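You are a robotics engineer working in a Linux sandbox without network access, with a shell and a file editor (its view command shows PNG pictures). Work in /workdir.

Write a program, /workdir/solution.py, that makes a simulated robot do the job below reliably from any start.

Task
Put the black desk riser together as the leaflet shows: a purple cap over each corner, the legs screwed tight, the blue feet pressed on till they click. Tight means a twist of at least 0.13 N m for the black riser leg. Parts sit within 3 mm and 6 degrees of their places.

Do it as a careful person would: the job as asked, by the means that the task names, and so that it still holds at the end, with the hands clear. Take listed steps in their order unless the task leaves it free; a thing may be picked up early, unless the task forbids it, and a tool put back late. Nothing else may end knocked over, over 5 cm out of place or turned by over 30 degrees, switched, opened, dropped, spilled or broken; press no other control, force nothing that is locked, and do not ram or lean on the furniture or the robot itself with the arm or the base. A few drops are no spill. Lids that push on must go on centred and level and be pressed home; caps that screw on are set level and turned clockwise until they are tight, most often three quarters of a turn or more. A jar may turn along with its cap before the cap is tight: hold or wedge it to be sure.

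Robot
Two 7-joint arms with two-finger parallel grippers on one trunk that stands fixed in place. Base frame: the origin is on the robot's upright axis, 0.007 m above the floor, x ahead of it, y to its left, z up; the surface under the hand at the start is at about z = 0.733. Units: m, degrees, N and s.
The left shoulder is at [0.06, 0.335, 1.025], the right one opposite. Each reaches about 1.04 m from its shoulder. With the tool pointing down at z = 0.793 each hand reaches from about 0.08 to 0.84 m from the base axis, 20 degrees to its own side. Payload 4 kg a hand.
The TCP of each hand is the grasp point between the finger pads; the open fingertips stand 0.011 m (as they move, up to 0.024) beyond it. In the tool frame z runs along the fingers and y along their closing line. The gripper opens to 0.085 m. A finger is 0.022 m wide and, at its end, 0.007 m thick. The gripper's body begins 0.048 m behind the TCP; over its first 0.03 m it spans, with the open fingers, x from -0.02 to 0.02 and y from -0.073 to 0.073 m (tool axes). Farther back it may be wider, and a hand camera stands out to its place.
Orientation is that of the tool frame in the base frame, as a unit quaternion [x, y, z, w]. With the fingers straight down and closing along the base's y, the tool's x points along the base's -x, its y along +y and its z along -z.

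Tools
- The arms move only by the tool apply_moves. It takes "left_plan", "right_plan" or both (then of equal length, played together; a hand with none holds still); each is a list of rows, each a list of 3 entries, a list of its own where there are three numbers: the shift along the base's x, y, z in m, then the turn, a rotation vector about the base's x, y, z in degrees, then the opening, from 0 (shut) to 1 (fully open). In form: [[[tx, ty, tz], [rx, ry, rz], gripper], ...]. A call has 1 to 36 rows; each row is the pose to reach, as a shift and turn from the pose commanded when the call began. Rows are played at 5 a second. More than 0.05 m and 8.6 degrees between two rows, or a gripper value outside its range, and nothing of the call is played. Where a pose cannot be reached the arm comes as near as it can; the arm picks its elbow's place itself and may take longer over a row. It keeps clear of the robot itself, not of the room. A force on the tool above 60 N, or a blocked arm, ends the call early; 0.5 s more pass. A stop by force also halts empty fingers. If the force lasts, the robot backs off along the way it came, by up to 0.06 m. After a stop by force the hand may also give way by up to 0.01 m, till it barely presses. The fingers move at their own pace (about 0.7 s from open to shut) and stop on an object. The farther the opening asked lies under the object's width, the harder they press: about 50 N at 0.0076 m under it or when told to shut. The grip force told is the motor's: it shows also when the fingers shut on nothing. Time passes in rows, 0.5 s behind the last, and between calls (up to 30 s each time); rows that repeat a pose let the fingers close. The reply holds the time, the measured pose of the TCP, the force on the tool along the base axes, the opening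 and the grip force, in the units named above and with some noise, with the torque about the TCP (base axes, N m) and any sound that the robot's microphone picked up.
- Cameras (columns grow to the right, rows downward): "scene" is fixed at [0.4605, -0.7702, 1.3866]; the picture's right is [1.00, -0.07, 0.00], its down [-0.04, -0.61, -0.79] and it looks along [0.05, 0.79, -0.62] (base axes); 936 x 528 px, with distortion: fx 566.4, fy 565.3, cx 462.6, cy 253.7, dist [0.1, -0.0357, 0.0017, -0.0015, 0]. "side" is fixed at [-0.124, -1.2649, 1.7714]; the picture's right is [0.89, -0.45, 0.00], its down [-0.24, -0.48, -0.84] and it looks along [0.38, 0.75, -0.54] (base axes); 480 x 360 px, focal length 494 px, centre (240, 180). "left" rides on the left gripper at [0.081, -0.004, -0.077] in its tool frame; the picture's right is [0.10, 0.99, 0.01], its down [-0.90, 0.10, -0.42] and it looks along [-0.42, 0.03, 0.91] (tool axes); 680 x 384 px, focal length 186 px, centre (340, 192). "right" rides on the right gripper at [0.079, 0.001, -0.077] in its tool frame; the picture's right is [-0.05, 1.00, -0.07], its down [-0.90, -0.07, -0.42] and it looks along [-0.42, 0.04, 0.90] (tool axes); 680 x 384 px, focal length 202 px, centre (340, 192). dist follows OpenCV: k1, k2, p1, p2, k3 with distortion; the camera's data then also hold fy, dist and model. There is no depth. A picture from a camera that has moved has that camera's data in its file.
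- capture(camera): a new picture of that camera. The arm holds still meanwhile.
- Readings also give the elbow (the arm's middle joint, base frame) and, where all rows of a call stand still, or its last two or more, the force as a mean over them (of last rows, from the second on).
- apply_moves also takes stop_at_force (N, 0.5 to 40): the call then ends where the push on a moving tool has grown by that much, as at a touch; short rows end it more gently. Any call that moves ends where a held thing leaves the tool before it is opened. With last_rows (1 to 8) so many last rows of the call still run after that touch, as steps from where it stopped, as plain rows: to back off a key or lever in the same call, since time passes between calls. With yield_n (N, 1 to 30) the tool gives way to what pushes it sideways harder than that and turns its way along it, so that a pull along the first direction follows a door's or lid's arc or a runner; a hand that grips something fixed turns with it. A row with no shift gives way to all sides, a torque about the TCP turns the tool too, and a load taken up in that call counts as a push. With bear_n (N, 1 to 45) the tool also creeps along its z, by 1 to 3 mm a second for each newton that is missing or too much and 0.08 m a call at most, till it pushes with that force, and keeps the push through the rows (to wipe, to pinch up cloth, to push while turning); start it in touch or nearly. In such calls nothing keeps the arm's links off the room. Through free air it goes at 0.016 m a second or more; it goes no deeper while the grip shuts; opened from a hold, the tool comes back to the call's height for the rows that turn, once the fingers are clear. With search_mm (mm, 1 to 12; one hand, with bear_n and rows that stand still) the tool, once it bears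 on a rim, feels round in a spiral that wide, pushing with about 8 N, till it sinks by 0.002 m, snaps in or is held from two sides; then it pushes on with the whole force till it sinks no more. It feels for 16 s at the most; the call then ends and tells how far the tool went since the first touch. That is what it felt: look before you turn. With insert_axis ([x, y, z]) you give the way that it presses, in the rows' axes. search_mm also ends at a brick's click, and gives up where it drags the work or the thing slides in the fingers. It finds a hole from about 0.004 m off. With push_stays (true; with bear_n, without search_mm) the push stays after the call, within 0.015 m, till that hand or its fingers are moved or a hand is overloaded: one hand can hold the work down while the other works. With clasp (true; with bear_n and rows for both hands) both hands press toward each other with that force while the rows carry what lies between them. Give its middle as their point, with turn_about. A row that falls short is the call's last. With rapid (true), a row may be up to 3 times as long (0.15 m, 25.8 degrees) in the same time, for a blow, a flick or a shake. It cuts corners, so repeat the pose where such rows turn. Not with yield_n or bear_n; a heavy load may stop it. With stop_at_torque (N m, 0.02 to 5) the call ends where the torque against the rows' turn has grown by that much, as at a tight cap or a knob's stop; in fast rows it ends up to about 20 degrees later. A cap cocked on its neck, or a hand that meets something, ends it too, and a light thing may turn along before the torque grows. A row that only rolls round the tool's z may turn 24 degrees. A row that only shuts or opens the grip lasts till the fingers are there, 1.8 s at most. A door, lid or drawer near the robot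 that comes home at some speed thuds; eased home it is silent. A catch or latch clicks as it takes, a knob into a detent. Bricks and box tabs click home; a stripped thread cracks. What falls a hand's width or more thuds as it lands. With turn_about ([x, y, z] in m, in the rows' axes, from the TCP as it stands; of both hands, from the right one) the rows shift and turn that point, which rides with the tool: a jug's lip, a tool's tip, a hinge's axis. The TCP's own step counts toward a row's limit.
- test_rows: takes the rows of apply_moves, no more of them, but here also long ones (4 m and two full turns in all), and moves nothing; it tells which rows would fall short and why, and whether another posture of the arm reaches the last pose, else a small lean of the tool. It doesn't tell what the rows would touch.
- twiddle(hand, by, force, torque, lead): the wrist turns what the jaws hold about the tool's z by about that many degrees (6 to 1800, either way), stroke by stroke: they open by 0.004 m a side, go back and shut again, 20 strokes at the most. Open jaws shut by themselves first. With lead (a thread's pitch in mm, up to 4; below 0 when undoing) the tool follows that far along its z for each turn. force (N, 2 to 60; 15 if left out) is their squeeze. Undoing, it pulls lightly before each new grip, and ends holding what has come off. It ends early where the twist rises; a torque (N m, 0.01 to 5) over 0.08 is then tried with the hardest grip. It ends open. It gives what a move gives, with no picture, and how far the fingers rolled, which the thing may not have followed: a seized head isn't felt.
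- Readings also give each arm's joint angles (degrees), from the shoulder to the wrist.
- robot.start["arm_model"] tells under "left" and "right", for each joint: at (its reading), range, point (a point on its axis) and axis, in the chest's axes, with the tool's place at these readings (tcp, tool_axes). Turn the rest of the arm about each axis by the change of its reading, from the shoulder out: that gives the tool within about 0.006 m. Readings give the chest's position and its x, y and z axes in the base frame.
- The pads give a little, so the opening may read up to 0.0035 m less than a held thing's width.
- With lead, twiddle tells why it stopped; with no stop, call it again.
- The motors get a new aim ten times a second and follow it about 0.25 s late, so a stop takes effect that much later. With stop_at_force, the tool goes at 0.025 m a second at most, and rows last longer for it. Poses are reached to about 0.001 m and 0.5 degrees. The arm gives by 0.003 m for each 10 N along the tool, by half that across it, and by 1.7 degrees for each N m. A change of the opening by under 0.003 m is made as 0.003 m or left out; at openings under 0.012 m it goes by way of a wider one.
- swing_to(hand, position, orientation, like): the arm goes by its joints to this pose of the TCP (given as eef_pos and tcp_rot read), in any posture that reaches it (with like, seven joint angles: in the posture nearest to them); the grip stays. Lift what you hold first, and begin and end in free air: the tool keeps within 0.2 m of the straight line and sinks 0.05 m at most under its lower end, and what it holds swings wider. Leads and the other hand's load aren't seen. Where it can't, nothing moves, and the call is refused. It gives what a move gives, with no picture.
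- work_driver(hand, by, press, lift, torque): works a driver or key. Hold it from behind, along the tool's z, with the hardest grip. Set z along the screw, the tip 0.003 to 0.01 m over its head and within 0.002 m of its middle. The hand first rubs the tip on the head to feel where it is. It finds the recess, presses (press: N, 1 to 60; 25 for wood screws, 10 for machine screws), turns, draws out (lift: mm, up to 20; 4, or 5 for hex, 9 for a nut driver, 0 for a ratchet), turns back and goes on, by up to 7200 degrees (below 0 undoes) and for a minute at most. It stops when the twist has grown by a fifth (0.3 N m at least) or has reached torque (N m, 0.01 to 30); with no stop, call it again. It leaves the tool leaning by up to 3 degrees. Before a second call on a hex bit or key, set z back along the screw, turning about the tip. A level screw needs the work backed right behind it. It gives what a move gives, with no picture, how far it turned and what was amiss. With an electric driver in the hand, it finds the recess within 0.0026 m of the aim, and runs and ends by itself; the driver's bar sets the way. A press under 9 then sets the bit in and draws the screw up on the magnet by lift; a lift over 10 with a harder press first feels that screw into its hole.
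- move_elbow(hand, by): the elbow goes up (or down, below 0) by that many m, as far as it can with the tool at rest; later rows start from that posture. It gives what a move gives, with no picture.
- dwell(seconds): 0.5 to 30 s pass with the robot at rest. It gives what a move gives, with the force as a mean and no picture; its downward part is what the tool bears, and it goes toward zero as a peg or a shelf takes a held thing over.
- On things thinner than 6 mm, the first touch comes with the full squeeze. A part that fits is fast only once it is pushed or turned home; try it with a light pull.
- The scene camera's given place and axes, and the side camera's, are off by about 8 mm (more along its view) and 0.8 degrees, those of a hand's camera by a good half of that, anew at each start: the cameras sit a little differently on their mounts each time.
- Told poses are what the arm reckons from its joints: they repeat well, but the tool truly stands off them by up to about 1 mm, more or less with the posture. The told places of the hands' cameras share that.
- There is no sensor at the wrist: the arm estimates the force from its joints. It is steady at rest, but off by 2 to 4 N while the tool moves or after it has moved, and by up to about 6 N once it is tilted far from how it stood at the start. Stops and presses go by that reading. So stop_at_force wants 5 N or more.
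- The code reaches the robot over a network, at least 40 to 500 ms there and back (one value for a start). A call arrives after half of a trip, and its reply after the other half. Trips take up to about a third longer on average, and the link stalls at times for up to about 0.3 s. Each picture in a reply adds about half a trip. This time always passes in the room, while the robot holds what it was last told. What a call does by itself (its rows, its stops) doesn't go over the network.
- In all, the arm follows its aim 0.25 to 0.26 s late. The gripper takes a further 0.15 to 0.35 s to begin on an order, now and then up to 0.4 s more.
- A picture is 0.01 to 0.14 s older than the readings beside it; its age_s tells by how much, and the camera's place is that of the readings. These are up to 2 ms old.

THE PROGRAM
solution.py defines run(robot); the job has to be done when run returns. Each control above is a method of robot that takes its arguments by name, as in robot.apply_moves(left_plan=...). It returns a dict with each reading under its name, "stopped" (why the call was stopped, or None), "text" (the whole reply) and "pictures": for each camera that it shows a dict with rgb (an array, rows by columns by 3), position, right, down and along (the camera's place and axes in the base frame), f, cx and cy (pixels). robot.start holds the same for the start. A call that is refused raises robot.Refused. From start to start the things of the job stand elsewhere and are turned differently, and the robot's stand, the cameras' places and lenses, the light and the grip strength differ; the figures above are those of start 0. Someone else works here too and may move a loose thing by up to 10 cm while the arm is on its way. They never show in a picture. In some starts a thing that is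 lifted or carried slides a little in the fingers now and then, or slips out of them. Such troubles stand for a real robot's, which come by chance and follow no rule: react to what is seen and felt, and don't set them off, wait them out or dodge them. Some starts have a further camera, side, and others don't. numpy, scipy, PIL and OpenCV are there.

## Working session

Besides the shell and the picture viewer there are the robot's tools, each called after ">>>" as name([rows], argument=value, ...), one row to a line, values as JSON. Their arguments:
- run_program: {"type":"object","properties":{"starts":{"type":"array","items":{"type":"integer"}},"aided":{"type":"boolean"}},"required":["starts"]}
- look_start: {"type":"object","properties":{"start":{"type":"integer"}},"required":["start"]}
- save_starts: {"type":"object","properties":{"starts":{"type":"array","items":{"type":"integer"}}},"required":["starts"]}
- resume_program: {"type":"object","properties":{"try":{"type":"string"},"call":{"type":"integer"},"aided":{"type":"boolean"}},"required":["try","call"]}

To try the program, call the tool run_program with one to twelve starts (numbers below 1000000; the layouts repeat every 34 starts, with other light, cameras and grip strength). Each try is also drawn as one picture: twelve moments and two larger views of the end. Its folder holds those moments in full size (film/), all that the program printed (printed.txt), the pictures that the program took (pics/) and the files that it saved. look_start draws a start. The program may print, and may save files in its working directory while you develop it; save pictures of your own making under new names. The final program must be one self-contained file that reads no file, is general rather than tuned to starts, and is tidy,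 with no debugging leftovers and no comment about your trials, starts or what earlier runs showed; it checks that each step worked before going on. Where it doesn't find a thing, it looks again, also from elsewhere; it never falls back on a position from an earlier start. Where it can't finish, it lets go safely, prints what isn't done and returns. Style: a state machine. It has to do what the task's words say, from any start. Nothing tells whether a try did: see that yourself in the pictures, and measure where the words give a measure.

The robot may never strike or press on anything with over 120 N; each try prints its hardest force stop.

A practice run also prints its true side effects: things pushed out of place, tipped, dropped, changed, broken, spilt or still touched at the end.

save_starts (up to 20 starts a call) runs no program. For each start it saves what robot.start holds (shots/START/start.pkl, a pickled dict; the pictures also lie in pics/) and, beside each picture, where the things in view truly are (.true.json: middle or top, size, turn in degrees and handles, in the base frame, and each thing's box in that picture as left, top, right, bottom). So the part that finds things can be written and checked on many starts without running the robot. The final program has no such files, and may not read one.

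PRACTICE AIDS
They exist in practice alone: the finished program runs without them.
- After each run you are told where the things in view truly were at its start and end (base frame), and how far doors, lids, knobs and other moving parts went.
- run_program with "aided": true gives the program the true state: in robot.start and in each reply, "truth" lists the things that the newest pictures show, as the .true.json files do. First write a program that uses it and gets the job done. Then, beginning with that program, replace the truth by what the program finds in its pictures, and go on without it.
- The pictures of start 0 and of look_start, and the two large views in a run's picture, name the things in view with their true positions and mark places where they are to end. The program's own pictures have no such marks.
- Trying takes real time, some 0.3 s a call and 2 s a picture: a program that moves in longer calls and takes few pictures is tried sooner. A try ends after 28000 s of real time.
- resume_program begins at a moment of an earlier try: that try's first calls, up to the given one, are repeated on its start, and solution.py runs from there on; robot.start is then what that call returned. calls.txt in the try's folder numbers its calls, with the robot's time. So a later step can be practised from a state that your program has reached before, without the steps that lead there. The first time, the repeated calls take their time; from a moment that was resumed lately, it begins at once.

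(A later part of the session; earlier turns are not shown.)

>>> run_program(starts=[1023,1025,1030,1031,1034,1035,1036,1037,1038,1046,1047,1051])

```text
start 1023: the program ran to its end; ended at 1175 s after 713 calls; force stops 0; side effects: none; picture: runs/023_start1023/film.png
truly, at the start (base frame, m): black riser top middle [0.52, -0.062, 0.759], turned -102.0 degrees; purple corner cap middle [0.407, 0.36, 0.766], turned 28.0 degrees; purple corner cap middle [0.721, 0.351, 0.766], turned 57.0 degrees; purple corner cap middle [0.398, 0.239, 0.766], turned 179.0 degrees; purple corner cap middle [0.618, 0.233, 0.77], turned -54.0 degrees; black riser leg middle [0.506, -0.298, 0.814], turned -91.0 degrees; blue foot middle [0.791, 0.208, 0.759], turned 146.0 degrees; black riser leg middle [0.524, -0.381, 0.814], turned 95.0 degrees; blue foot middle [0.39, 0.106, 0.759], turned -8.0 degrees; black riser leg middle [0.424, -0.323, 0.814], turned -125.0 degrees; blue foot middle [0.551, -0.358, 0.768], turned -41.0 degrees; black riser leg middle [0.446, -0.386, 0.814], turned 0.0 degrees; blue foot middle [0.555, -0.459, 0.768], turned 109.0 degrees; corner cap board middle [0.547, 0.294, 0.762], turned -98.0 degrees; leg board middle [0.455, -0.356, 0.757], turned -90.0 degrees; riser leaflet middle [0.772, -0.125, 0.88], turned -99.0 degrees
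truly, at the end (base frame, m): black riser top middle [0.517, -0.064, 0.759], turned -103.0 degrees; purple corner cap middle [0.469, 0.078, 0.762], turned 77.0 degrees; purple corner cap middle [0.564, -0.205, 0.762], turned -103.0 degrees; purple corner cap middle [0.413, -0.172, 0.762], turned 168.0 degrees; purple corner cap middle [0.621, 0.044, 0.762], turned -13.0 degrees; black riser leg middle [0.419, -0.168, 0.82], turned 64.0 degrees; blue foot middle [0.419, -0.168, 0.871], turned 149.0 degrees; black riser leg middle [0.615, 0.04, 0.82], turned -135.0 degrees; blue foot middle [0.615, 0.04, 0.871], turned 54.0 degrees; black riser leg middle [0.56, -0.2, 0.82], turned -100.0 degrees; blue foot middle [0.56, -0.2, 0.871], turned 37.0 degrees; black riser leg middle [0.473, 0.072, 0.82], turned 142.0 degrees; blue foot middle [0.473, 0.072, 0.871], turned -175.0 degrees; leg board middle [0.455, -0.356, 0.757], turned -90.0 degrees
The riser is assembled.

start 1025: the program ran to its end; ended at 1433 s after 744 calls; force stops 0; side effects: none; picture: runs/023_start1025/film.png
truly, at the start (base frame, m): black riser top middle [0.565, -0.172, 0.749], turned -113.0 degrees; purple corner cap middle [0.512, 0.141, 0.755], turned 51.0 degrees; purple corner cap middle [0.421, -0.013, 0.751], turned -52.0 degrees; purple corner cap middle [0.766, 0.053, 0.755], turned 174.0 degrees; purple corner cap middle [0.776, 0.258, 0.751], turned -163.0 degrees; black riser leg middle [0.586, -0.433, 0.803], turned 97.0 degrees; blue foot middle [0.626, 0.219, 0.758], turned 91.0 degrees; black riser leg middle [0.505, -0.552, 0.803], turned -42.0 degrees; blue foot middle [0.813, 0.113, 0.749], turned 152.0 degrees; black riser leg middle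 [0.499, -0.387, 0.803], turned -146.0 degrees; blue foot middle [0.613, -0.555, 0.749], turned 127.0 degrees; black riser leg middle [0.428, -0.509, 0.803], turned 50.0 degrees; blue foot middle [0.379, -0.282, 0.749], turned -119.0 degrees; corner cap board middle [0.637, 0.151, 0.751], turned -96.0 degrees; leg board middle [0.479, -0.46, 0.746], turned -120.0 degrees
truly, at the end (base frame, m): black riser top middle [0.568, -0.168, 0.749], turned -113.0 degrees; purple corner cap middle [0.548, -0.022, 0.752], turned 67.0 degrees; purple corner cap middle [0.687, -0.082, 0.752], turned -23.0 degrees; purple corner cap middle [0.589, -0.313, 0.752], turned -115.0 degrees; purple corner cap middle [0.45, -0.253, 0.752], turned 157.0 degrees; black riser leg middle [0.456, -0.251, 0.809], turned 119.0 degrees; blue foot middle [0.55, -0.029, 0.859], turned -22.0 degrees; black riser leg middle [0.55, -0.029, 0.809], turned -32.0 degrees; blue foot middle [0.681, -0.084, 0.859], turned 129.0 degrees; black riser leg middle [0.587, -0.306, 0.809], turned 162.0 degrees; blue foot middle [0.456, -0.251, 0.859], turned -165.0 degrees; black riser leg middle [0.681, -0.084, 0.809], turned 46.0 degrees; blue foot middle [0.587, -0.306, 0.859], turned -126.0 degrees; leg board middle [0.479, -0.46, 0.746], turned -120.0 degrees
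carry: the right arm was stopped in row 6 (right hand): the held thing left the tool; the commanded pose is now the measured one
The foot slipped out of the fingers.
The riser is assembled.

start 1030: the program ran to its end; ended at 1268 s after 742 calls; force stops 0; side effects: none; picture: runs/023_start1030/film.png
truly, at the start (base frame, m): black riser top middle [0.554, 0.056, 0.752], turned -77.0 degrees; purple corner cap middle [0.37, 0.482, 0.76], turned 168.0 degrees; purple corner cap middle [0.348, 0.151, 0.755], turned 97.0 degrees; purple corner cap middle [0.478, 0.491, 0.76], turned -2.0 degrees; purple corner cap middle [0.577, 0.31, 0.764], turned 49.0 degrees; black riser leg middle [0.625, -0.165, 0.811], turned 179.0 degrees; blue foot middle [0.672, 0.184, 0.753], turned -17.0 degrees; black riser leg middle [0.657, -0.281, 0.811], turned 130.0 degrees; blue foot middle [0.555, 0.524, 0.753], turned 85.0 degrees; black riser leg middle [0.538, -0.191, 0.811], turned 30.0 degrees; blue foot middle [0.627, -0.208, 0.763], turned -35.0 degrees; black riser leg middle [0.586, -0.303, 0.811], turned 112.0 degrees; blue foot middle [0.679, -0.209, 0.763], turned 93.0 degrees; corner cap board middle [0.495, 0.371, 0.755], turned -90.0 degrees; leg board middle [0.581, -0.249, 0.75], turned -73.0 degrees; riser leaflet middle [0.827, 0.119, 0.873], turned -81.0 degrees
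truly, at the end (base frame, m): black riser top middle [0.559, 0.059, 0.752], turned -76.0 degrees; purple corner cap middle [0.607, 0.211, 0.756], turned 15.0 degrees; purple corner cap middle [0.447, 0.171, 0.756], turned 104.0 degrees; purple corner cap middle [0.512, -0.093, 0.756], turned -166.0 degrees; purple corner cap middle [0.671, -0.053, 0.756], turned -76.0 degrees; black riser leg middle [0.516, -0.086, 0.818], turned -25.0 degrees; blue foot middle [0.453, 0.168, 0.872], turned 42.0 degrees; black riser leg middle [0.603, 0.205, 0.818], turned -92.0 degrees; blue foot middle [0.603, 0.205, 0.872], turned 143.0 degrees; black riser leg middle [0.665, -0.049, 0.818], turned 94.0 degrees; blue foot middle [0.516, -0.086, 0.872], turned -21.0 degrees; black riser leg middle [0.453, 0.168, 0.818], turned -107.0 degrees; blue foot middle [0.665, -0.049, 0.872], turned -163.0 degrees; corner cap board middle [0.495, 0.371, 0.755], turned -90.0 degrees
The riser is assembled.

start 1031: the program ran to its end; ended at 1342 s after 672 calls; force stops 0; side effects: none; picture: runs/023_start1031/film.png
truly, at the start (base frame, m): black riser top middle [0.587, -0.089, 0.747], turned -97.0 degrees; purple corner cap middle [0.537, 0.341, 0.754], turned 157.0 degrees; purple corner cap middle [0.512, 0.198, 0.759], turned 9.0 degrees; purple corner cap middle [0.804, 0.166, 0.75], turned -9.0 degrees; purple corner cap middle [0.411, -0.105, 0.75], turned -179.0 degrees; black riser leg middle [0.61, -0.345, 0.806], turned 3.0 degrees; blue foot middle [0.432, 0.145, 0.748], turned -56.0 degrees; black riser leg middle [0.617, -0.467, 0.806], turned 134.0 degrees; blue foot middle [0.738, -0.16, 0.748], turned -120.0 degrees; black riser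 leg middle [0.524, -0.332, 0.806], turned -23.0 degrees; blue foot middle [0.66, -0.481, 0.757], turned 12.0 degrees; black riser leg middle [0.512, -0.435, 0.806], turned 58.0 degrees; blue foot middle [0.652, -0.432, 0.757], turned 134.0 degrees; leg board middle [0.543, -0.387, 0.745], turned -98.0 degrees; corner cap board middle [0.614, 0.199, 0.749], turned -97.0 degrees
truly, at the end (base frame, m): black riser top middle [0.59, -0.089, 0.747], turned -98.0 degrees; purple corner cap middle [0.527, 0.056, 0.751], turned 82.0 degrees; purple corner cap middle [0.689, 0.033, 0.751], turned -8.0 degrees; purple corner cap middle [0.651, -0.234, 0.751], turned -98.0 degrees; purple corner cap middle [0.489, -0.212, 0.751], turned 169.0 degrees; black riser leg middle [0.496, -0.207, 0.812], turned -114.0 degrees; blue foot middle [0.532, 0.05, 0.866], turned -154.0 degrees; black riser leg middle [0.683, 0.029, 0.812], turned 31.0 degrees; blue foot middle [0.496, -0.207, 0.866], turned -128.0 degrees; black riser leg middle [0.647, -0.228, 0.812], turned 126.0 degrees; blue foot middle [0.683, 0.029, 0.866], turned 4.0 degrees; black riser leg middle [0.532, 0.05, 0.812], turned -78.0 degrees; blue foot middle [0.647, -0.228, 0.866], turned 156.0 degrees
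The riser is assembled.

start 1034: the program ran to its end; ended at 1253 s after 746 calls; force stops 0; side effects: none; picture: runs/023_start1034/film.png
truly, at the start (base frame, m): black riser top middle [0.567, -0.069, 0.756], turned -91.0 degrees; purple corner cap middle [0.436, 0.219, 0.767], turned -175.0 degrees; purple corner cap middle [0.374, 0.031, 0.758], turned 84.0 degrees; purple corner cap middle [0.473, 0.397, 0.758], turned 157.0 degrees; purple corner cap middle [0.715, 0.249, 0.758], turned -113.0 degrees; black riser leg middle [0.612, -0.301, 0.808], turned 77.0 degrees; blue foot middle [0.616, 0.313, 0.765], turned 33.0 degrees; black riser leg middle [0.624, -0.385, 0.808], turned -154.0 degrees; blue foot middle [0.563, 0.171, 0.765], turned 156.0 degrees; black riser leg middle [0.525, -0.311, 0.808], turned -16.0 degrees; blue foot middle [0.371, -0.428, 0.756], turned 105.0 degrees; black riser leg middle [0.537, -0.384, 0.808], turned -118.0 degrees; blue foot middle [0.71, -0.261, 0.756], turned -115.0 degrees; corner cap board middle [0.515, 0.22, 0.76], turned -95.0 degrees; leg board middle [0.533, -0.347, 0.754], turned -84.0 degrees
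truly, at the end (base frame, m): black riser top middle [0.571, -0.068, 0.756], turned -92.0 degrees; purple corner cap middle [0.648, 0.051, 0.759], turned -2.0 degrees; purple corner cap middle [0.639, -0.191, 0.759], turned -92.0 degrees; purple corner cap middle [0.502, 0.055, 0.759], turned 88.0 degrees; purple corner cap middle [0.494, -0.186, 0.759], turned 178.0 degrees; black riser leg middle [0.498, -0.182, 0.814], turned 127.0 degrees; blue foot middle [0.506, 0.051, 0.862], turned -58.0 degrees; black riser leg middle [0.643, 0.046, 0.814], turned -145.0 degrees; blue foot middle [0.643, 0.046, 0.862], turned 154.0 degrees; black riser leg middle [0.635, -0.186, 0.814], turned -56.0 degrees; blue foot middle [0.635, -0.186, 0.862], turned -168.0 degrees; black riser leg middle [0.506, 0.051, 0.814], turned -15.0 degrees; blue foot middle [0.498, -0.182, 0.862], turned -176.0 degrees; leg board middle [0.533, -0.347, 0.754], turned -84.0 degrees
carry: the left arm was stopped in row 4 (left hand): the held thing left the tool; the commanded pose is now the measured one
The cap slipped out of the fingers.
The riser is assembled.

start 1035: the program ran to its end; ended at 1816 s after 1020 calls; force stops 1, the hardest at 64 N; side effects: riser foot on the floor; picture: runs/023_start1035/film.png
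truly, at the start (base frame, m): black riser top middle [0.547, -0.164, 0.743], turned -85.0 degrees; purple corner cap middle [0.527, 0.27, 0.745], turned 37.0 degrees; purple corner cap middle [0.525, 0.092, 0.758], turned 4.0 degrees; purple corner cap middle [0.652, 0.045, 0.755], turned 35.0 degrees; purple corner cap middle [0.418, 0.082, 0.745], turned -46.0 degrees; black riser leg middle [0.525, -0.415, 0.796], turned 57.0 degrees; blue foot middle [0.442, 0.176, 0.743], turned 166.0 degrees; black riser leg middle [0.508, -0.523, 0.796], turned -175.0 degrees; blue foot middle [0.793, 0.055, 0.743], turned 133.0 degrees; black riser leg middle [0.474, -0.41, 0.796], turned 29.0 degrees; blue foot middle [0.358, -0.216, 0.743], turned 124.0 degrees; black riser leg middle [0.462, -0.491, 0.796], turned -26.0 degrees; blue foot middle [0.663, -0.442, 0.743], turned 168.0 degrees; leg board middle [0.465, -0.45, 0.74], turned -104.0 degrees; corner cap board middle [0.6, 0.132, 0.747], turned -96.0 degrees; riser leaflet middle [0.805, -0.203, 0.864], turned -100.0 degrees
truly, at the end (base frame, m): black riser top middle [0.553, -0.168, 0.743], turned -84.0 degrees; purple corner cap middle [0.613, -0.037, 0.746], turned 7.0 degrees; purple corner cap middle [0.641, -0.282, 0.746], turned -83.0 degrees; purple corner cap middle [0.493, -0.298, 0.746], turned -174.0 degrees; purple corner cap middle [0.465, -0.053, 0.746], turned 98.0 degrees; black riser leg middle [0.471, -0.058, 0.802], turned -133.0 degrees; blue foot middle [0.471, -0.058, 0.851], turned 157.0 degrees; black riser leg middle [0.497, -0.293, 0.802], turned 28.0 degrees; blue foot middle [0.61, -0.042, 0.851], turned 79.0 degrees; black riser leg middle [0.636, -0.277, 0.802], turned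 110.0 degrees; blue foot middle [0.636, -0.277, 0.851], turned 13.0 degrees; black riser leg middle [0.61, -0.042, 0.802], turned 72.0 degrees; blue foot middle [0.661, -0.74, 0.004], turned 23.0 degrees; leg board middle [0.465, -0.45, 0.74], turned -104.0 degrees
leave_leg: row 1 steps farther than a row can; nothing moved
insert: the leg does not go on
A leg is not where it was.
carry: the right arm was stopped in row 7 (right hand): the held thing left the tool; the commanded pose is now the measured one
The leg slipped out of the fingers.
A foot is not where it was.
carry: the right arm was stopped in row 10 (right hand): the held thing left the tool; the commanded pose is now the measured one
The foot slipped out of the fingers.
Not done: 1 corner(s) without a foot

start 1036: the simulator could not run this start; take another

start 1037: the program ran to its end; ended at 1191 s after 694 calls; force stops 0; side effects: none; picture: runs/023_start1037/film.png
truly, at the start (base frame, m): black riser top middle [0.545, -0.1, 0.748], turned -85.0 degrees; purple corner cap middle [0.683, 0.241, 0.76], turned 94.0 degrees; purple corner cap middle [0.537, 0.135, 0.76], turned 71.0 degrees; purple corner cap middle [0.524, 0.296, 0.755], turned -105.0 degrees; purple corner cap middle [0.712, 0.097, 0.755], turned 36.0 degrees; black riser leg middle [0.662, -0.4, 0.804], turned -88.0 degrees; blue foot middle [0.749, 0.269, 0.749], turned 13.0 degrees; black riser leg middle [0.665, -0.484, 0.804], turned -83.0 degrees; blue foot middle [0.426, 0.267, 0.758], turned 5.0 degrees; black riser leg middle [0.576, -0.374, 0.804], turned 3.0 degrees; blue foot middle [0.398, -0.118, 0.749], turned 146.0 degrees; black riser leg middle [0.572, -0.457,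 0.804], turned -31.0 degrees; blue foot middle [0.515, -0.39, 0.758], turned -31.0 degrees; corner cap board middle [0.57, 0.179, 0.752], turned -91.0 degrees; leg board middle [0.594, -0.427, 0.746], turned -95.0 degrees
truly, at the end (base frame, m): black riser top middle [0.546, -0.098, 0.748], turned -88.0 degrees; purple corner cap middle [0.473, -0.229, 0.752], turned -178.0 degrees; purple corner cap middle [0.62, 0.032, 0.752], turned 0.0 degrees; purple corner cap middle [0.464, 0.027, 0.752], turned 92.0 degrees; purple corner cap middle [0.627, -0.224, 0.752], turned -88.0 degrees; black riser leg middle [0.477, -0.224, 0.81], turned -94.0 degrees; blue foot middle [0.477, -0.224, 0.861], turned 12.0 degrees; black riser leg middle [0.614, 0.027, 0.81], turned 31.0 degrees; blue foot middle [0.614, 0.027, 0.861], turned 97.0 degrees; black riser leg middle [0.623, -0.219, 0.81], turned -2.0 degrees; blue foot middle [0.469, 0.022, 0.861], turned 58.0 degrees; black riser leg middle [0.469, 0.022, 0.81], turned 116.0 degrees; blue foot middle [0.623, -0.219, 0.861], turned 57.0 degrees
The riser is assembled.

start 1038: the program ran to its end; ended at 1267 s after 726 calls; force stops 0; side effects: none; picture: runs/023_start1038/film.png
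truly, at the start (base frame, m): black riser top middle [0.597, 0.02, 0.742], turned -91.0 degrees; purple corner cap middle [0.525, 0.421, 0.748], turned -155.0 degrees; purple corner cap middle [0.474, 0.277, 0.749], turned 26.0 degrees; purple corner cap middle [0.765, 0.362, 0.753], turned -52.0 degrees; purple corner cap middle [0.64, 0.259, 0.754], turned -135.0 degrees; black riser leg middle [0.671, -0.258, 0.8], turned -156.0 degrees; blue foot middle [0.772, 0.172, 0.743], turned 46.0 degrees; black riser leg middle [0.657, -0.354, 0.8], turned -77.0 degrees; blue foot middle [0.616, 0.445, 0.743], turned -114.0 degrees; black riser leg middle [0.555, -0.222, 0.8], turned -52.0 degrees; blue foot middle [0.58, -0.414, 0.743], turned 46.0 degrees; black riser leg middle [0.569, -0.351, 0.8], turned 91.0 degrees; blue foot middle [0.397, -0.278, 0.743], turned -50.0 degrees; leg board middle [0.584, -0.275, 0.74], turned -96.0 degrees; corner cap board middle [0.629, 0.314, 0.744], turned -95.0 degrees
truly, at the end (base frame, m): black riser top middle [0.599, 0.02, 0.742], turned -92.0 degrees; purple corner cap middle [0.683, 0.149, 0.746], turned -2.0 degrees; purple corner cap middle [0.524, 0.155, 0.746], turned 88.0 degrees; purple corner cap middle [0.675, -0.115, 0.746], turned -92.0 degrees; purple corner cap middle [0.515, -0.109, 0.746], turned 178.0 degrees; black riser leg middle [0.679, 0.144, 0.806], turned -108.0 degrees; blue foot middle [0.529, 0.15, 0.859], turned -17.0 degrees; black riser leg middle [0.529, 0.15, 0.806], turned -58.0 degrees; blue foot middle [0.679, 0.144, 0.859], turned -116.0 degrees; black riser leg middle [0.67, -0.11, 0.806], turned -90.0 degrees; blue foot middle [0.67, -0.11, 0.859], turned 132.0 degrees; black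 riser leg middle [0.52, -0.104, 0.806], turned 128.0 degrees; blue foot middle [0.52, -0.104, 0.859], turned -53.0 degrees
The riser is assembled.

start 1046: the program ran to its end; ended at 1372 s after 788 calls; force stops 0; side effects: none; picture: runs/023_start1046/film.png
truly, at the start (base frame, m): black riser top middle [0.696, 0.07, 0.748], turned -91.0 degrees; purple corner cap middle [0.8, 0.469, 0.755], turned 15.0 degrees; purple corner cap middle [0.574, 0.449, 0.76], turned 112.0 degrees; purple corner cap middle [0.523, 0.377, 0.755], turned 176.0 degrees; purple corner cap middle [0.532, 0.208, 0.751], turned -16.0 degrees; black riser leg middle [0.78, -0.207, 0.805], turned 112.0 degrees; blue foot middle [0.552, 0.52, 0.749], turned -50.0 degrees; black riser leg middle [0.799, -0.3, 0.805], turned -56.0 degrees; blue foot middle [0.785, 0.363, 0.757], turned 84.0 degrees; black riser leg middle [0.716, -0.183, 0.805], turned 127.0 degrees; blue foot middle [0.774, -0.275, 0.758], turned -14.0 degrees; black riser leg middle [0.677, -0.293, 0.805], turned -3.0 degrees; blue foot middle [0.548, -0.337, 0.749], turned 161.0 degrees; corner cap board middle [0.698, 0.368, 0.75], turned -88.0 degrees
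truly, at the end (base frame, m): black riser top middle [0.692, 0.067, 0.748], turned -91.0 degrees; purple corner cap middle [0.769, -0.066, 0.752], turned -91.0 degrees; purple corner cap middle [0.61, -0.063, 0.752], turned 179.0 degrees; purple corner cap middle [0.616, 0.199, 0.752], turned 89.0 degrees; purple corner cap middle [0.775, 0.196, 0.752], turned -1.0 degrees; black riser leg middle [0.621, 0.194, 0.811], turned 123.0 degrees; blue foot middle [0.621, 0.194, 0.863], turned -141.0 degrees; black riser leg middle [0.77, 0.191, 0.811], turned -10.0 degrees; blue foot middle [0.77, 0.191, 0.863], turned 79.0 degrees; black riser leg middle [0.615, -0.057, 0.811], turned 49.0 degrees; blue foot middle [0.764, -0.061, 0.863], turned 0.0 degrees; black riser leg middle [0.764, -0.061, 0.811], turned -21.0 degrees; blue foot middle [0.615, -0.057, 0.863], turned 160.0 degrees
A foot is not where it was.
The riser is assembled.

start 1047: the program ran to its end; ended at 1146 s after 667 calls; force stops 0; side effects: none; picture: runs/023_start1047/film.png
truly, at the start (base frame, m): black riser top middle [0.513, 0.148, 0.744], turned -81.0 degrees; purple corner cap middle [0.344, 0.451, 0.751], turned 22.0 degrees; purple corner cap middle [0.308, 0.341, 0.743], turned -138.0 degrees; purple corner cap middle [0.644, 0.509, 0.751], turned -2.0 degrees; purple corner cap middle [0.571, 0.418, 0.756], turned 12.0 degrees; black riser leg middle [0.627, -0.088, 0.803], turned -115.0 degrees; blue foot middle [0.628, 0.427, 0.754], turned 90.0 degrees; black riser leg middle [0.654, -0.19, 0.803], turned 170.0 degrees; blue foot middle [0.482, 0.542, 0.754], turned -25.0 degrees; black riser leg middle [0.533, -0.139, 0.803], turned 171.0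 degrees; blue foot middle [0.68, -0.053, 0.754], turned -7.0 degrees; black riser leg middle [0.569, -0.245, 0.803], turned 96.0 degrees; blue foot middle [0.429, -0.298, 0.744], turned -106.0 degrees; leg board middle [0.577, -0.177, 0.741], turned -74.0 degrees; corner cap board middle [0.497, 0.456, 0.747], turned -97.0 degrees; riser leaflet middle [0.854, 0.18, 0.864], turned -80.0 degrees
truly, at the end (base frame, m): black riser top middle [0.514, 0.148, 0.744], turned -81.0 degrees; purple corner cap middle [0.574, 0.294, 0.748], turned 9.0 degrees; purple corner cap middle [0.412, 0.268, 0.748], turned 99.0 degrees; purple corner cap middle [0.616, 0.026, 0.748], turned -81.0 degrees; purple corner cap middle [0.454, 0.001, 0.748], turned -171.0 degrees; black riser leg middle [0.57, 0.288, 0.809], turned -5.0 degrees; blue foot middle [0.57, 0.288, 0.863], turned 99.0 degrees; black riser leg middle [0.418, 0.264, 0.809], turned -21.0 degrees; blue foot middle [0.61, 0.031, 0.863], turned -106.0 degrees; black riser leg middle [0.61, 0.031, 0.809], turned -153.0 degrees; blue foot middle [0.458, 0.007, 0.863], turned 46.0 degrees; black riser leg middle [0.458, 0.007, 0.809], turned -123.0 degrees; blue foot middle [0.418, 0.264, 0.863], turned 67.0 degrees; corner cap board middle [0.497, 0.456, 0.747], turned -97.0 degrees
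The riser is assembled.

start 1051: the program ran to its end; ended at 1531 s after 831 calls; force stops 0; side effects: none; picture: runs/023_start1051/film.png
truly, at the start (base frame, m): black riser top middle [0.547, 0.128, 0.743], turned -78.0 degrees; purple corner cap middle [0.301, 0.496, 0.746], turned -99.0 degrees; purple corner cap middle [0.339, 0.415, 0.755], turned -134.0 degrees; purple corner cap middle [0.552, 0.448, 0.754], turned 145.0 degrees; purple corner cap middle [0.624, 0.375, 0.75], turned -1.0 degrees; black riser leg middle [0.681, -0.143, 0.798], turned 57.0 degrees; blue foot middle [0.607, 0.546, 0.745], turned 115.0 degrees; black riser leg middle [0.721, -0.224, 0.798], turned 36.0 degrees; blue foot middle [0.688, 0.214, 0.744], turned 150.0 degrees; black riser leg middle [0.593, -0.155, 0.798], turned 130.0 degrees; blue foot middle [0.743, -0.252, 0.753], turned -3.0 degrees; black riser leg middle [0.634, -0.278, 0.798], turned -137.0 degrees; blue foot middle [0.455, -0.092, 0.744], turned -82.0 degrees; corner cap board middle [0.47, 0.403, 0.746], turned -78.0 degrees; leg board middle [0.615, -0.22, 0.741], turned -69.0 degrees
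truly, at the end (base frame, m): black riser top middle [0.546, 0.129, 0.743], turned -78.0 degrees; purple corner cap middle [0.595, 0.268, 0.747], turned 12.0 degrees; purple corner cap middle [0.497, -0.01, 0.747], turned -167.0 degrees; purple corner cap middle [0.447, 0.236, 0.747], turned 101.0 degrees; purple corner cap middle [0.646, 0.022, 0.747], turned -78.0 degrees; black riser leg middle [0.452, 0.233, 0.804], turned -117.0 degrees; blue foot middle [0.481, 0.243, 0.756], turned -167.0 degrees; black riser leg middle [0.591, 0.262, 0.804], turned -127.0 degrees; blue foot middle [0.591, 0.262, 0.854], turned 162.0 degrees; black riser leg middle [0.501, -0.004, 0.804], turned -27.0 degrees; blue foot middle [0.501, -0.004, 0.854], turned -6.0 degrees; black riser leg middle [0.64, 0.025, 0.804], turned 2.0 degrees; blue foot middle [0.64, 0.025, 0.854], turned -160.0 degrees; corner cap board middle [0.47, 0.403, 0.746], turned -78.0 degrees
insert: the foot does not go on
carry: the left arm was stopped in row 4 (left hand): the held thing left the tool; the commanded pose is now the measured one
The foot slipped out of the fingers.
pick_up: the foot is not between the fingers
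pick_up: the foot is not between the fingers
inspect: no hand can take the foot
inspect: no hand can take the foot
inspect: no hand can take the foot
inspect: no hand can take the foot
Not done: 1 corner(s) without a foot
```

```bash
cd /workdir; cat dev/show.sh; grep -n "TROUBLE" runs/023_start1035/dev.txt; grep -n "TROUBLE" runs/023_start1051/dev.txt
```

```text
#!/bin/bash
# show.sh run start : filtered log (refine lines only in approach/verify)
awk '/^[a-z]/{st=$1} !(/^    refine/ && st!="approach" && st!="verify")' /workdir/runs/$(printf %03d $1)_start$2/dev.txt | grep -v -E "^      elbow|^      ! apply_moves \[\"(left|right) joints allow[^\"]*\"(\]|, \"stopped in row [0-9]+ \((left|right) hand\): the force)" | cut -c1-${W:-190}
145:   TROUBLE Refused('row 1 steps farther than a row can; nothing moved')
254:   TROUBLE Trouble('the leg does not go on')
326:   TROUBLE Trouble('the right arm was stopped in row 7 (right hand): the held thing left the tool; the commanded pose is now the measured one')
457:   TROUBLE Trouble('the right arm was stopped in row 10 (right hand): the held thing left the tool; the commanded pose is now the measured one')
349:   TROUBLE Trouble('the foot does not go on')
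354:   TROUBLE Trouble('the left arm was stopped in row 4 (left hand): the held thing left the tool; the commanded pose is now the measured one')
400:   TROUBLE Trouble('the foot is not between the fingers')
438:   TROUBLE Trouble('the foot is not between the fingers')
450:   TROUBLE Trouble('no hand can take the foot')
458:   TROUBLE Trouble('no hand can take the foot')
466:   TROUBLE Trouble('no hand can take the foot')
474:   TROUBLE Trouble('no hand can take the foot')
```

View /workdir/runs/023_start1035/film.png

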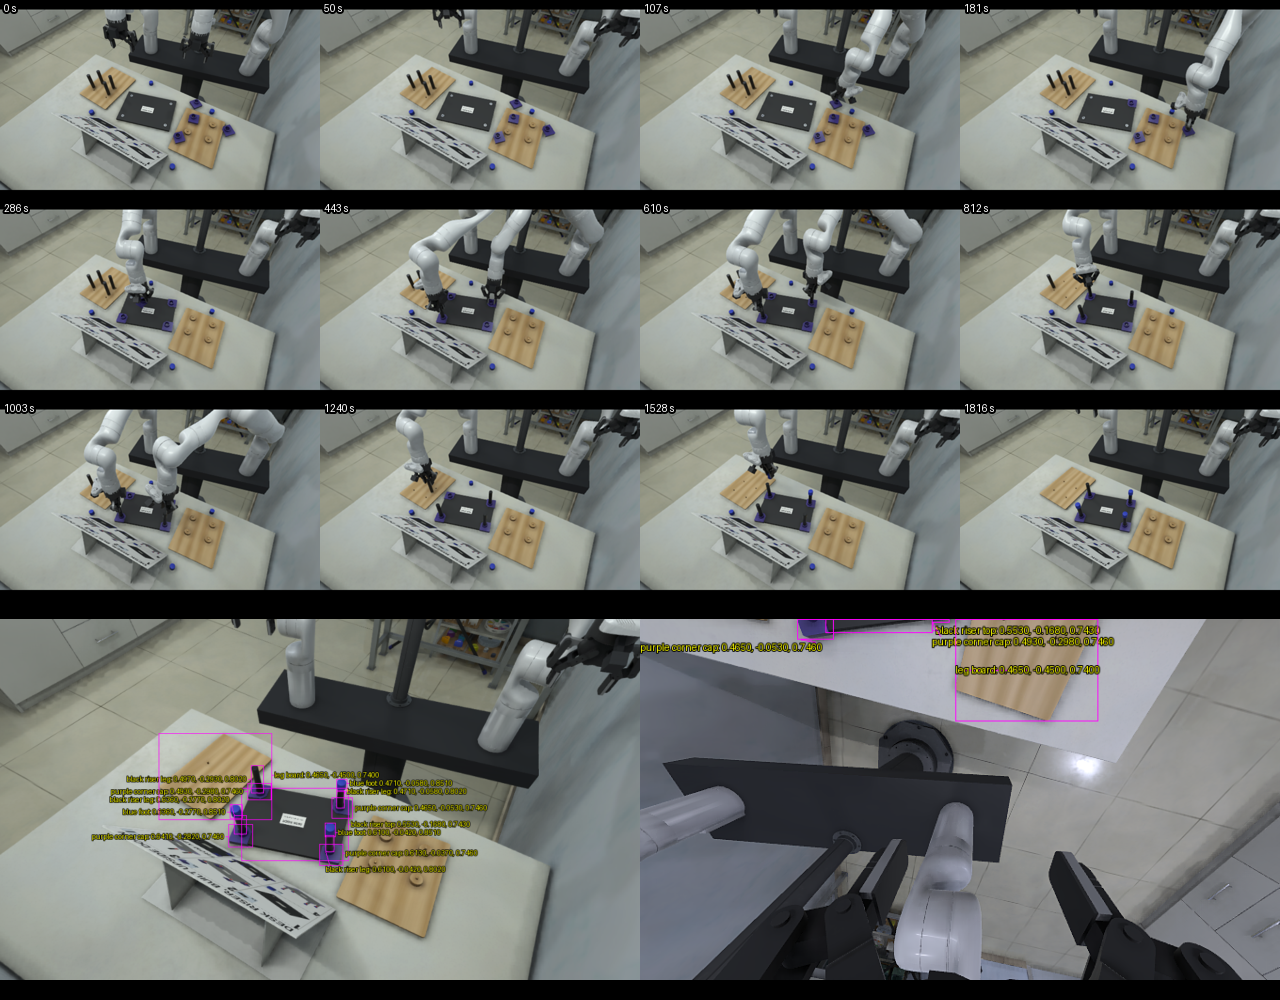

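```bash
cd /workdir && sed -n '128,150p;222,262p;305,330p;436,460p' runs/023_start1035/dev.txt | grep -v "^      elbow" | cut -c1-220
```

```text
reach_leg leg call 205 t 339 real 335
try_leg leg call 220 t 367 real 355
    stroke right lean 1 n 1 sq 2.8 grip 21 push 24.2 Fz 25.7 lag 16.1 off [ 0.7 -0.4] T -0.01 turns 0.2
    stroke right lean 0 n 6 sq 2.8 grip 20 push 20.7 Fz 22.4 lag 13.8 off [ 0.4 -1. ] T -0.01 turns 0.2
    stroke right lean 1 n 15 sq 2.8 grip 21 push 24.6 Fz 27.0 lag 16.4 off [2.5 0.7] T 0.12 turns 0.8
    stroke right lean 1 n 15 sq 2.8 grip 22 push 21.6 Fz 23.9 lag 14.4 off [2.1 0.5] T 0.12 turns 1.5
    stroke right lean 1 n 15 sq 2.8 grip 21 push 23.0 Fz 24.5 lag 15.3 off [ 1.8 -0. ] T 0.22 turns 2.1
    stroke right lean 1 n 15 sq 2.8 grip 20 push 21.4 Fz 23.8 lag 14.2 off [ 1.6 -0.1] T 0.22 turns 2.7
    stroke right lean 1 n 15 sq 2.8 grip 20 push 23.6 Fz 24.1 lag 15.7 off [2.1 0.6] T 0.13 turns 3.3
    stroke right lean 1 n 15 sq 2.8 grip 20 push 23.9 Fz 24.7 lag 15.9 off [2.  0.5] T 0.26 turns 4.0
    stroke right lean 1 n 15 sq 2.8 grip 22 push 21.3 Fz 22.7 lag 14.2 off [2.4 1.3] T 0.29 turns 4.6
    stroke right lean 0 n 15 sq 2.8 grip 19 push 10.9 Fz 14.2 lag 7.2 off [ 0.  -1.9] T 0.24 turns 5.2
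try_leg leg call 266 t 468 real 571
    stroke right lean 1 n 1 sq 2.8 grip 21 push 20.4 Fz 19.6 lag 13.6 off [ 1.5 -0.7] T 0.16 turns 5.4
    stroke right lean 0 n 6 sq 2.8 grip 19 push 9.8 Fz 10.5 lag 6.5 off [ 0.3 -1.5] T 0.14 turns 5.4
leave_leg leg call 272 t 477 real 591
      ! apply_moves ['left hand out of reach, approached as far as the arm can: row 2 (row 2: the arm would meet the other arm; short by 0.017 m and 0.0 degrees)']
   TROUBLE Refused('row 1 steps farther than a row can; nothing moved')
recover leg call 278 t 484 real 598
      ! apply_moves ['left hand out of reach, approached as far as the arm can: row 1 (row 1: the arm would meet the other arm; short by 0.018 m and 0.0 degrees)']
    top moved [-0.3  0.7 -0. ] -0.1
verify leg call 290 t 504 real 611
    top moved [ 1.3 -1.3  0. ] -0.6
insert leg call 431 t 770 real 1052
      ! apply_moves ['the right tool went since the first touch: [-0.001, 0.0, -0.0001]']
    felt gap 27.1 -> 27.0 off [2.1 0.9] dt 17
    gap 30.1 off [1.1 1.6] F [-0.8  0.3 -1.3]
align leg call 434 t 790 real 1098
    held q0.65 [-0.1 -0.2  0. ] [ 0.1 -0.1 -0. ] 
    top moved [-1.3  0.6  0.1] 0.7
insert leg call 438 t 794 real 1106
      ! apply_moves ['the right tool went since the first touch: [0.0005, 0.0001, -0.0004]']
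    felt gap 26.8 -> 26.5 off [8.5 3.1] dt 17
    gap 31.8 off [8.8 4.1] F [-1.8 -2.3 -0.5]
align leg call 441 t 814 real 1151
    held q0.54 [-0.2 -0.1  0. ] [ 0.  -0.1 -0. ] 
    top moved [ 1.6 -1.3  0.1] 0.5
insert leg call 445 t 818 real 1159
      ! apply_moves ['the right tool went since the first touch: [-0.0002, -0.0008, -0.0001]']
    felt gap 26.4 -> 26.0 off [ 0.7 -2.8] dt 17
    gap 31.4 off [ 0.2 -1.3] F [-0.2 -1.  -1.5]
align leg call 448 t 837 real 1203
    held q0.67 [-0.1 -0.2  0. ] [ 0.2 -0.1 -0. ] 
    top moved [-1.6 -3.6  0.1] -0.1
insert leg call 452 t 841 real 1210
      ! apply_moves ['the right tool went since the first touch: [0.0, -0.0007, -0.0001]']
    felt gap 25.8 -> 25.7 off [ 3.9 -3.4] dt 17
    gap 29.9 off [ 1.8 -3.3] F [-0.2 -1.2 -0.3]
align leg call 455 t 860 real 1256
    held q0.67 [-0.2  0.   0. ] [ 0.1 -0.1 -0. ] 
    top moved [ 0.7 -4.8 -0. ] -0.3
insert leg call 459 t 864 real 1264
      ! apply_moves ['the right tool went since the first touch: [-0.0004, -0.0007, -0.0002]']
    felt gap 25.8 -> 25.4 off [ 1.4 -0.3] dt 17
   TROUBLE Trouble('the leg does not go on')
recover leg call 462 t 884 real 1314
    top moved [-0.3 -1.4 -0. ] -0.7
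carry leg call 466 t 888 real 1319
align leg call 468 t 894 real 1325
    held q0.62 [-1.2 -1.  -0.9] [ 0.3 -0.2  0. ] 
    top moved [ 0.  -0.2 -0.1] 0.0
set_down leg call 472 t 897 real 1332
    stroke left lean 0 n 15 sq 5.4 grip 26 push 13.9 Fz 13.7 lag 10.5 off [-1.3 -1.6] T 0.16 turns 5.2
try_leg leg call 587 t 1118 real 1706
    stroke left lean 1 n 1 sq 5.4 grip 26 push 27.1 Fz 25.3 lag 20.4 off [0.2 0.2] T -0.07 turns 5.4
    stroke left lean 0 n 6 sq 5.4 grip 26 push 16.2 Fz 15.5 lag 12.2 off [-1.4 -1.7] T 0.22 turns 5.4
leave_leg leg call 593 t 1129 real 1734
verify leg call 600 t 1140 real 1748
    top moved [ 1.   0.9 -0.1] -0.5
    refine 1 q0.72 [ 0.1 -0.9  0.5] 
    seat 
choose leg call 605 t 1148 real 1753
inspect leg call 605 t 1148 real 1753
    recognise q0.96 [ 507.2 -524.1  739. ] tilt 0 
    plan 0.0 right corner 3 pitch 0 pick [506.4  -0.   48.9  22.9] place [462.5  -0.   44.9  30.9]
approach leg call 612 t 1161 real 1762
    refine 1 q0.98 [-0.5  0.6 -1.1] 
    refine 3 q0.90 [ 0.   0.4 -0.3] 
pick_up leg call 618 t 1171 real 1768
    width 18.4 of 18.2 51.1 [-14.3  32.3  14.8  91.4  -9.9  57.5  31.9]
carry leg call 620 t 1174 real 1771
      ! apply_moves ['stopped in row 7 (right hand): the held thing left the tool; the commanded pose is now the measured one']
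   TROUBLE Trouble('the right arm was stopped in row 7 (right hand): the held thing left the tool; the commanded pose is now the measured one')
recover leg call 621 t 1176 real 1774
    top moved [-0.6 -0.2 -0. ] -0.1
search leg call 626 t 1182 real 1779
insert foot call 835 t 1536 real 2274
      ! apply_moves ['heard: snap']
    gap 0.9 off [ 0.  -0.2] F [-1.4 -0.2  1.6]
release foot call 836 t 1538 real 2280
    pushed True F [-1.4 -0.2  1.6] lag 0.0 gap 0.9
verify foot call 839 t 1542 real 2284
    top moved [-0.4 -0.   0.1] -0.0
    refine 1 q0.80 [ 0.2  0.1 -0.1] 
    seat 
choose foot call 842 t 1547 real 2288
inspect foot call 842 t 1547 real 2288
    recognise q0.96 [ 662.5 -442.6  730. ] tilt 0 
    hollow 0.06
    plan -0.4 right corner 3 pitch 10 pick [601.   12.5  51.1 -97. ] place [521.8  -0.2  63.5   0.7]
approach foot call 846 t 1552 real 2292
    refine 1 q0.97 [ 0.1 -0.2  0.5] 
    refine 3 q0.96 [ 0.1 -0.   0.3] 
pick_up foot call 854 t 1565 real 2300
    width 24.0 of 24.4 50.8 [ -5.9  52.9  19.8  72.2 -30.5  57.8 -85.4]
carry foot call 856 t 1567 real 2303
      ! apply_moves ['heard: thud', 'stopped in row 10 (right hand): the held thing left the tool; the commanded pose is now the measured one']
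   TROUBLE Trouble('the right arm was stopped in row 10 (right hand): the held thing left the tool; the commanded pose is now the measured one')
recover foot call 857 t 1570 real 2305
    top moved [ 0.3 -0.3  0. ] -0.0
```

```bash
cd /workdir && sed -n '280,452p' runs/023_start1051/dev.txt | grep -v "^      elbow" | cut -c1-170
```

```text
    width 25.4 of 24.9 62.8 [ 45.5  49.8  -2.8  76.2   3.1  53.7 -49.3]
carry foot call 558 t 1022 real 1496
align foot call 560 t 1028 real 1503
    held q0.89 [-0.3 -0.2 -0.3] [ 0. -0.  0.] 
    top moved [-0.2  0.4 -0.1] -0.0
insert foot call 564 t 1032 real 1508
    gap 1.5 off [-0.4  0.2] F [0.5 1.2 3.5]
release foot call 565 t 1034 real 1513
      ! apply_moves ['heard: snap']
    pushed True F [-4.1  3.8 21.4] lag 13.6 gap 0.2
verify foot call 572 t 1043 real 1532
    top moved [ 0.1 -0.1 -0.1] -0.1
    refine 1 q0.88 [ 0.2  0.3 -0.6] 
    seat 
choose foot call 575 t 1047 real 1535
inspect foot call 575 t 1047 real 1535
    recognise q0.88 [617.1 550.5 744.7] tilt 90 
    recognise q0.85 [616.4 550.3 744.8] tilt 90 
    hollow 0.88
    plan 9.5 left corner 2 pitch 60 pick [427.7 100.1  21.  107.6] place [594.2  32.3  99.5 -27. ]
approach foot call 584 t 1061 real 1547
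    refine 1 q0.82 [0.3 0.3 0.5] 
    refine 5 q0.83 [0.  0.  0.1] 
pick_up foot call 591 t 1075 real 1557
    width 24.6 of 24.9 62.3 [  1.1  42.5  16.5 110.5  77.2  10.  -87.3]
carry foot call 593 t 1078 real 1561
align foot call 597 t 1088 real 1572
    held q0.82 [ 1.5 -0.5  0. ] [ 0.1  2.4 -0.1] 
    top moved [ 0.7  0.1 -0.1] -0.1
insert foot call 601 t 1091 real 1576
      ! apply_moves ['the left tool went since the first touch: [0.0006, 0.0008, -0.0001]']
    felt gap 20.8 -> 20.9 off [ 0.6 -0. ] dt 17
    gap 31.0 off [0.7 0.4] F [ 1.6 -0.5  3.6]
align foot call 604 t 1111 real 1627
    held q0.85 [-0.  -0.  -0.2] [-0.   0.2  0. ] 
    top moved [-0.2  0.1 -0.1] 0.0
insert foot call 608 t 1115 real 1631
      ! apply_moves ['the left tool went since the first touch: [0.0006, 0.0013, -0.0002]']
    felt gap 20.9 -> 20.9 off [0.6 1.6] dt 17
    gap 31.7 off [1.  0.8] F [ 0.7 -2.3  3.3]
align foot call 611 t 1135 real 1681
    held q0.87 [ 0.1 -0.  -0.4] [ 0.   1.2 -0.1] 
    top moved [-0. -0. -0.] -0.0
insert foot call 615 t 1139 real 1685
      ! apply_moves ['the left tool went since the first touch: [0.0007, 0.0005, 0.0]']
    felt gap 20.9 -> 21.2 off [ 0.7 -1.2] dt 17
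    gap 31.3 off [ 2.  -0.7] F [ 0.8 -1.2  3.6]
align foot call 618 t 1158 real 1738
    held q0.89 [ 0.1  0.  -0.2] [ 0.   1.  -0.1] 
    top moved [-0.1  0.2  0. ] 0.0
insert foot call 622 t 1162 real 1742
      ! apply_moves ['the left tool went since the first touch: [0.0008, 0.0009, -0.0002]']
    felt gap 21.0 -> 21.1 off [0.9 2.1] dt 17
    gap 31.3 off [1.7 2.7] F [ 2.5 -0.1  3.4]
align foot call 625 t 1182 real 1790
    held q0.90 [ 0.  -0.  -0.4] [ 0.   1.2 -0.1] 
    top moved [0. 0. 0.] 0.0
insert foot call 629 t 1186 real 1795
      ! apply_moves ['the left tool went since the first touch: [0.0011, 0.0009, -0.0001]']
    felt gap 21.2 -> 21.1 off [-1.1 -0.3] dt 17
    gap 31.3 off [-0.6  0.5] F [ 1.1 -0.2  2.7]
align foot call 632 t 1206 real 1844
    held q0.90 [ 0.1 -0.  -0.2] [0.  0.2 0. ] 
    top moved [0. 0. 0.] 0.0
insert foot call 636 t 1209 real 1848
      ! apply_moves ['the left tool went since the first touch: [0.0007, 0.0008, 0.0]']
    felt gap 20.8 -> 20.9 off [2.5 1.2] dt 17
   TROUBLE Trouble('the foot does not go on')
recover foot call 639 t 1229 real 1899
    top moved [-0.6 -0.5  0.1] 0.1
carry foot call 644 t 1236 real 1908
      ! apply_moves ['heard: thud', 'stopped in row 4 (left hand): the held thing left the tool; the commanded pose is now the measured one']
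   TROUBLE Trouble('the left arm was stopped in row 4 (left hand): the held thing left the tool; the commanded pose is now the measured one')
recover foot call 645 t 1238 real 1910
    top moved [ 0.1  0.7 -0.1] 0.1
search foot call 651 t 1247 real 1918
    stock foot [687.  213.8 731.8] q0.97 tilt 0
    stock foot [ 742.4 -251.5  741.6] q0.96 tilt 0
    stock foot [480.2 262.1 756.7] q0.80 tilt 90
choose foot call 671 t 1280 real 1942
inspect foot call 671 t 1280 real 1942
    recognise q0.96 [ 742.8 -252.   740.1] tilt 0 
    hollow 0.07
    plan -0.6 right corner 3 pitch 0 pick [689.7  -0.   71.5   8. ] place [573.8  -0.   60.5 -25.2]
approach foot call 676 t 1289 real 1948
    refine 1 q0.94 [-0.1 -0.   0.3] 
    refine 3 q0.95 [-0.  -0.   0.2] 
pick_up foot call 682 t 1298 real 1954
    width 25.4 of 24.9 62.4 [ 4.3 65.8 -7.2 38.9  6.8 75.6  5.9]
carry foot call 684 t 1301 real 1957
align foot call 686 t 1306 real 1962
    held q0.95 [-0.3 -0.1 -0.4] [ 0. -0. -0.] 
    top moved [0.3 0.1 0.2] -0.1
insert foot call 690 t 1310 real 1966
      ! apply_moves ['the right tool went since the first touch: [-0.0006, 0.0001, -0.0158]', 'stopped in row 1 (right hand): it sank and bears again, or is held from two
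    felt gap 17.4 -> 1.7 off [0.  0.2] dt 4
    gap 1.7 off [0.  0.2] F [-0.2  1.1  1.2]
release foot call 692 t 1315 real 1977
      ! apply_moves ['heard: snap']
    pushed True F [-3.2 -2.7 14.3] lag 8.2 gap 0.5
verify foot call 698 t 1323 real 1991
    top moved [-0.2 -0.4 -0.1] -0.0
    refine 1 q0.89 [0.3 0.  0.1] 
    seat 
choose foot call 700 t 1325 real 1993
inspect foot call 700 t 1325 real 1993
    recognise q0.80 [480.5 262.2 757.2] tilt 90 
    recognise q0.83 [480.5 262.3 756.9] tilt 91 
    hollow 0.69
    hollow 1.19
    plan 9.8 left corner 1 pitch 40 pick [ 507.8  -45.    68.9 -135.1] place [514.8 -47.7  60.   55.3]
approach foot call 711 t 1345 real 2007
    refine 1 q0.91 [0.6 1.  0.9] 
    refine 5 q0.82 [0.1 0.4 0. ] 
pick_up foot call 720 t 1362 real 2017
   TROUBLE Trouble('the foot is not between the fingers')
recover foot call 721 t 1364 real 2020
    top moved [-0.3 -0.4  0. ] 0.0
choose foot call 727 t 1373 real 2027
inspect foot call 727 t 1373 real 2027
    recognise q0.97 [687.1 214.  731. ] tilt 0 
    hollow 0.07
    plan -0.6 left corner 1 pitch 0 pick [640.8  -0.   60.2  11. ] place [559.5  -0.   58.7  19.7]
approach foot call 731 t 1379 real 2031
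    refine 1 q0.94 [-0.2  0.1  0.2] 
    refine 3 q0.95 [-0.   0.1  0.3] 
pick_up foot call 737 t 1388 real 2036
    width 25.0 of 24.9 62.1 [ 16.5  57.6  14.6  59.3 -13.7  64.3  -2.6]
carry foot call 739 t 1391 real 2039
align foot call 740 t 1394 real 2042
    held q0.91 [-0.1 -0.3 -0.2] [0. 0. 0.] 
    top moved [-0.  -0.1  0.2] -0.0
insert foot call 744 t 1398 real 2046
    gap 1.0 off [-0.2  0.3] F [0.2 0.6 3.6]
release foot call 745 t 1401 real 2051
      ! apply_moves ['heard: snap']
    pushed True F [-4.2  1.5 16.9] lag 7.7 gap -0.4
verify foot call 751 t 1408 real 2065
    top moved [0.3 0.  0. ] -0.1
    refine 1 q0.90 [-0.2  0.1 -0.4] 
    seat 
choose foot call 753 t 1410 real 2066
inspect foot call 753 t 1410 real 2066
    recognise q0.77 [479.3 258.8 756.9] tilt 90 
    recognise q0.80 [479.3 258.9 756.7] tilt 91 
    hollow 0.74
    plan 9.7 left corner 2 pitch 40 pick [ 494.2  -47.6   66.7 -136. ] place [615.6 -11.1  98.2  14.9]
approach foot call 761 t 1423 real 2076
    refine 1 q0.84 [0.7 1.  0.9] 
    refine 5 q0.79 [ 0.   0.4 -0.1] 
pick_up foot call 770 t 1438 real 2086
   TROUBLE Trouble('the foot is not between the fingers')
recover foot call 771 t 1440 real 2089
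      ! apply_moves ['stopped in row 1 (left hand): the held thing left the tool; the commanded pose is now the measured one']
    top moved [ 0.1  0.4 -0. ] 0.1
choose foot call 779 t 1452 real 2098
inspect foot call 779 t 1452 real 2098
    recognise q0.81 [477.7 252.6 757.3] tilt 90 
    recognise q0.85 [477.7 252.6 757.1] tilt 90 
    hollow 0.86
   TROUBLE Trouble('no hand can take the foot')
recover foot call 789 t 1468 real 2110
    top moved [ 0.2 -0.4 -0. ] -0.0
```

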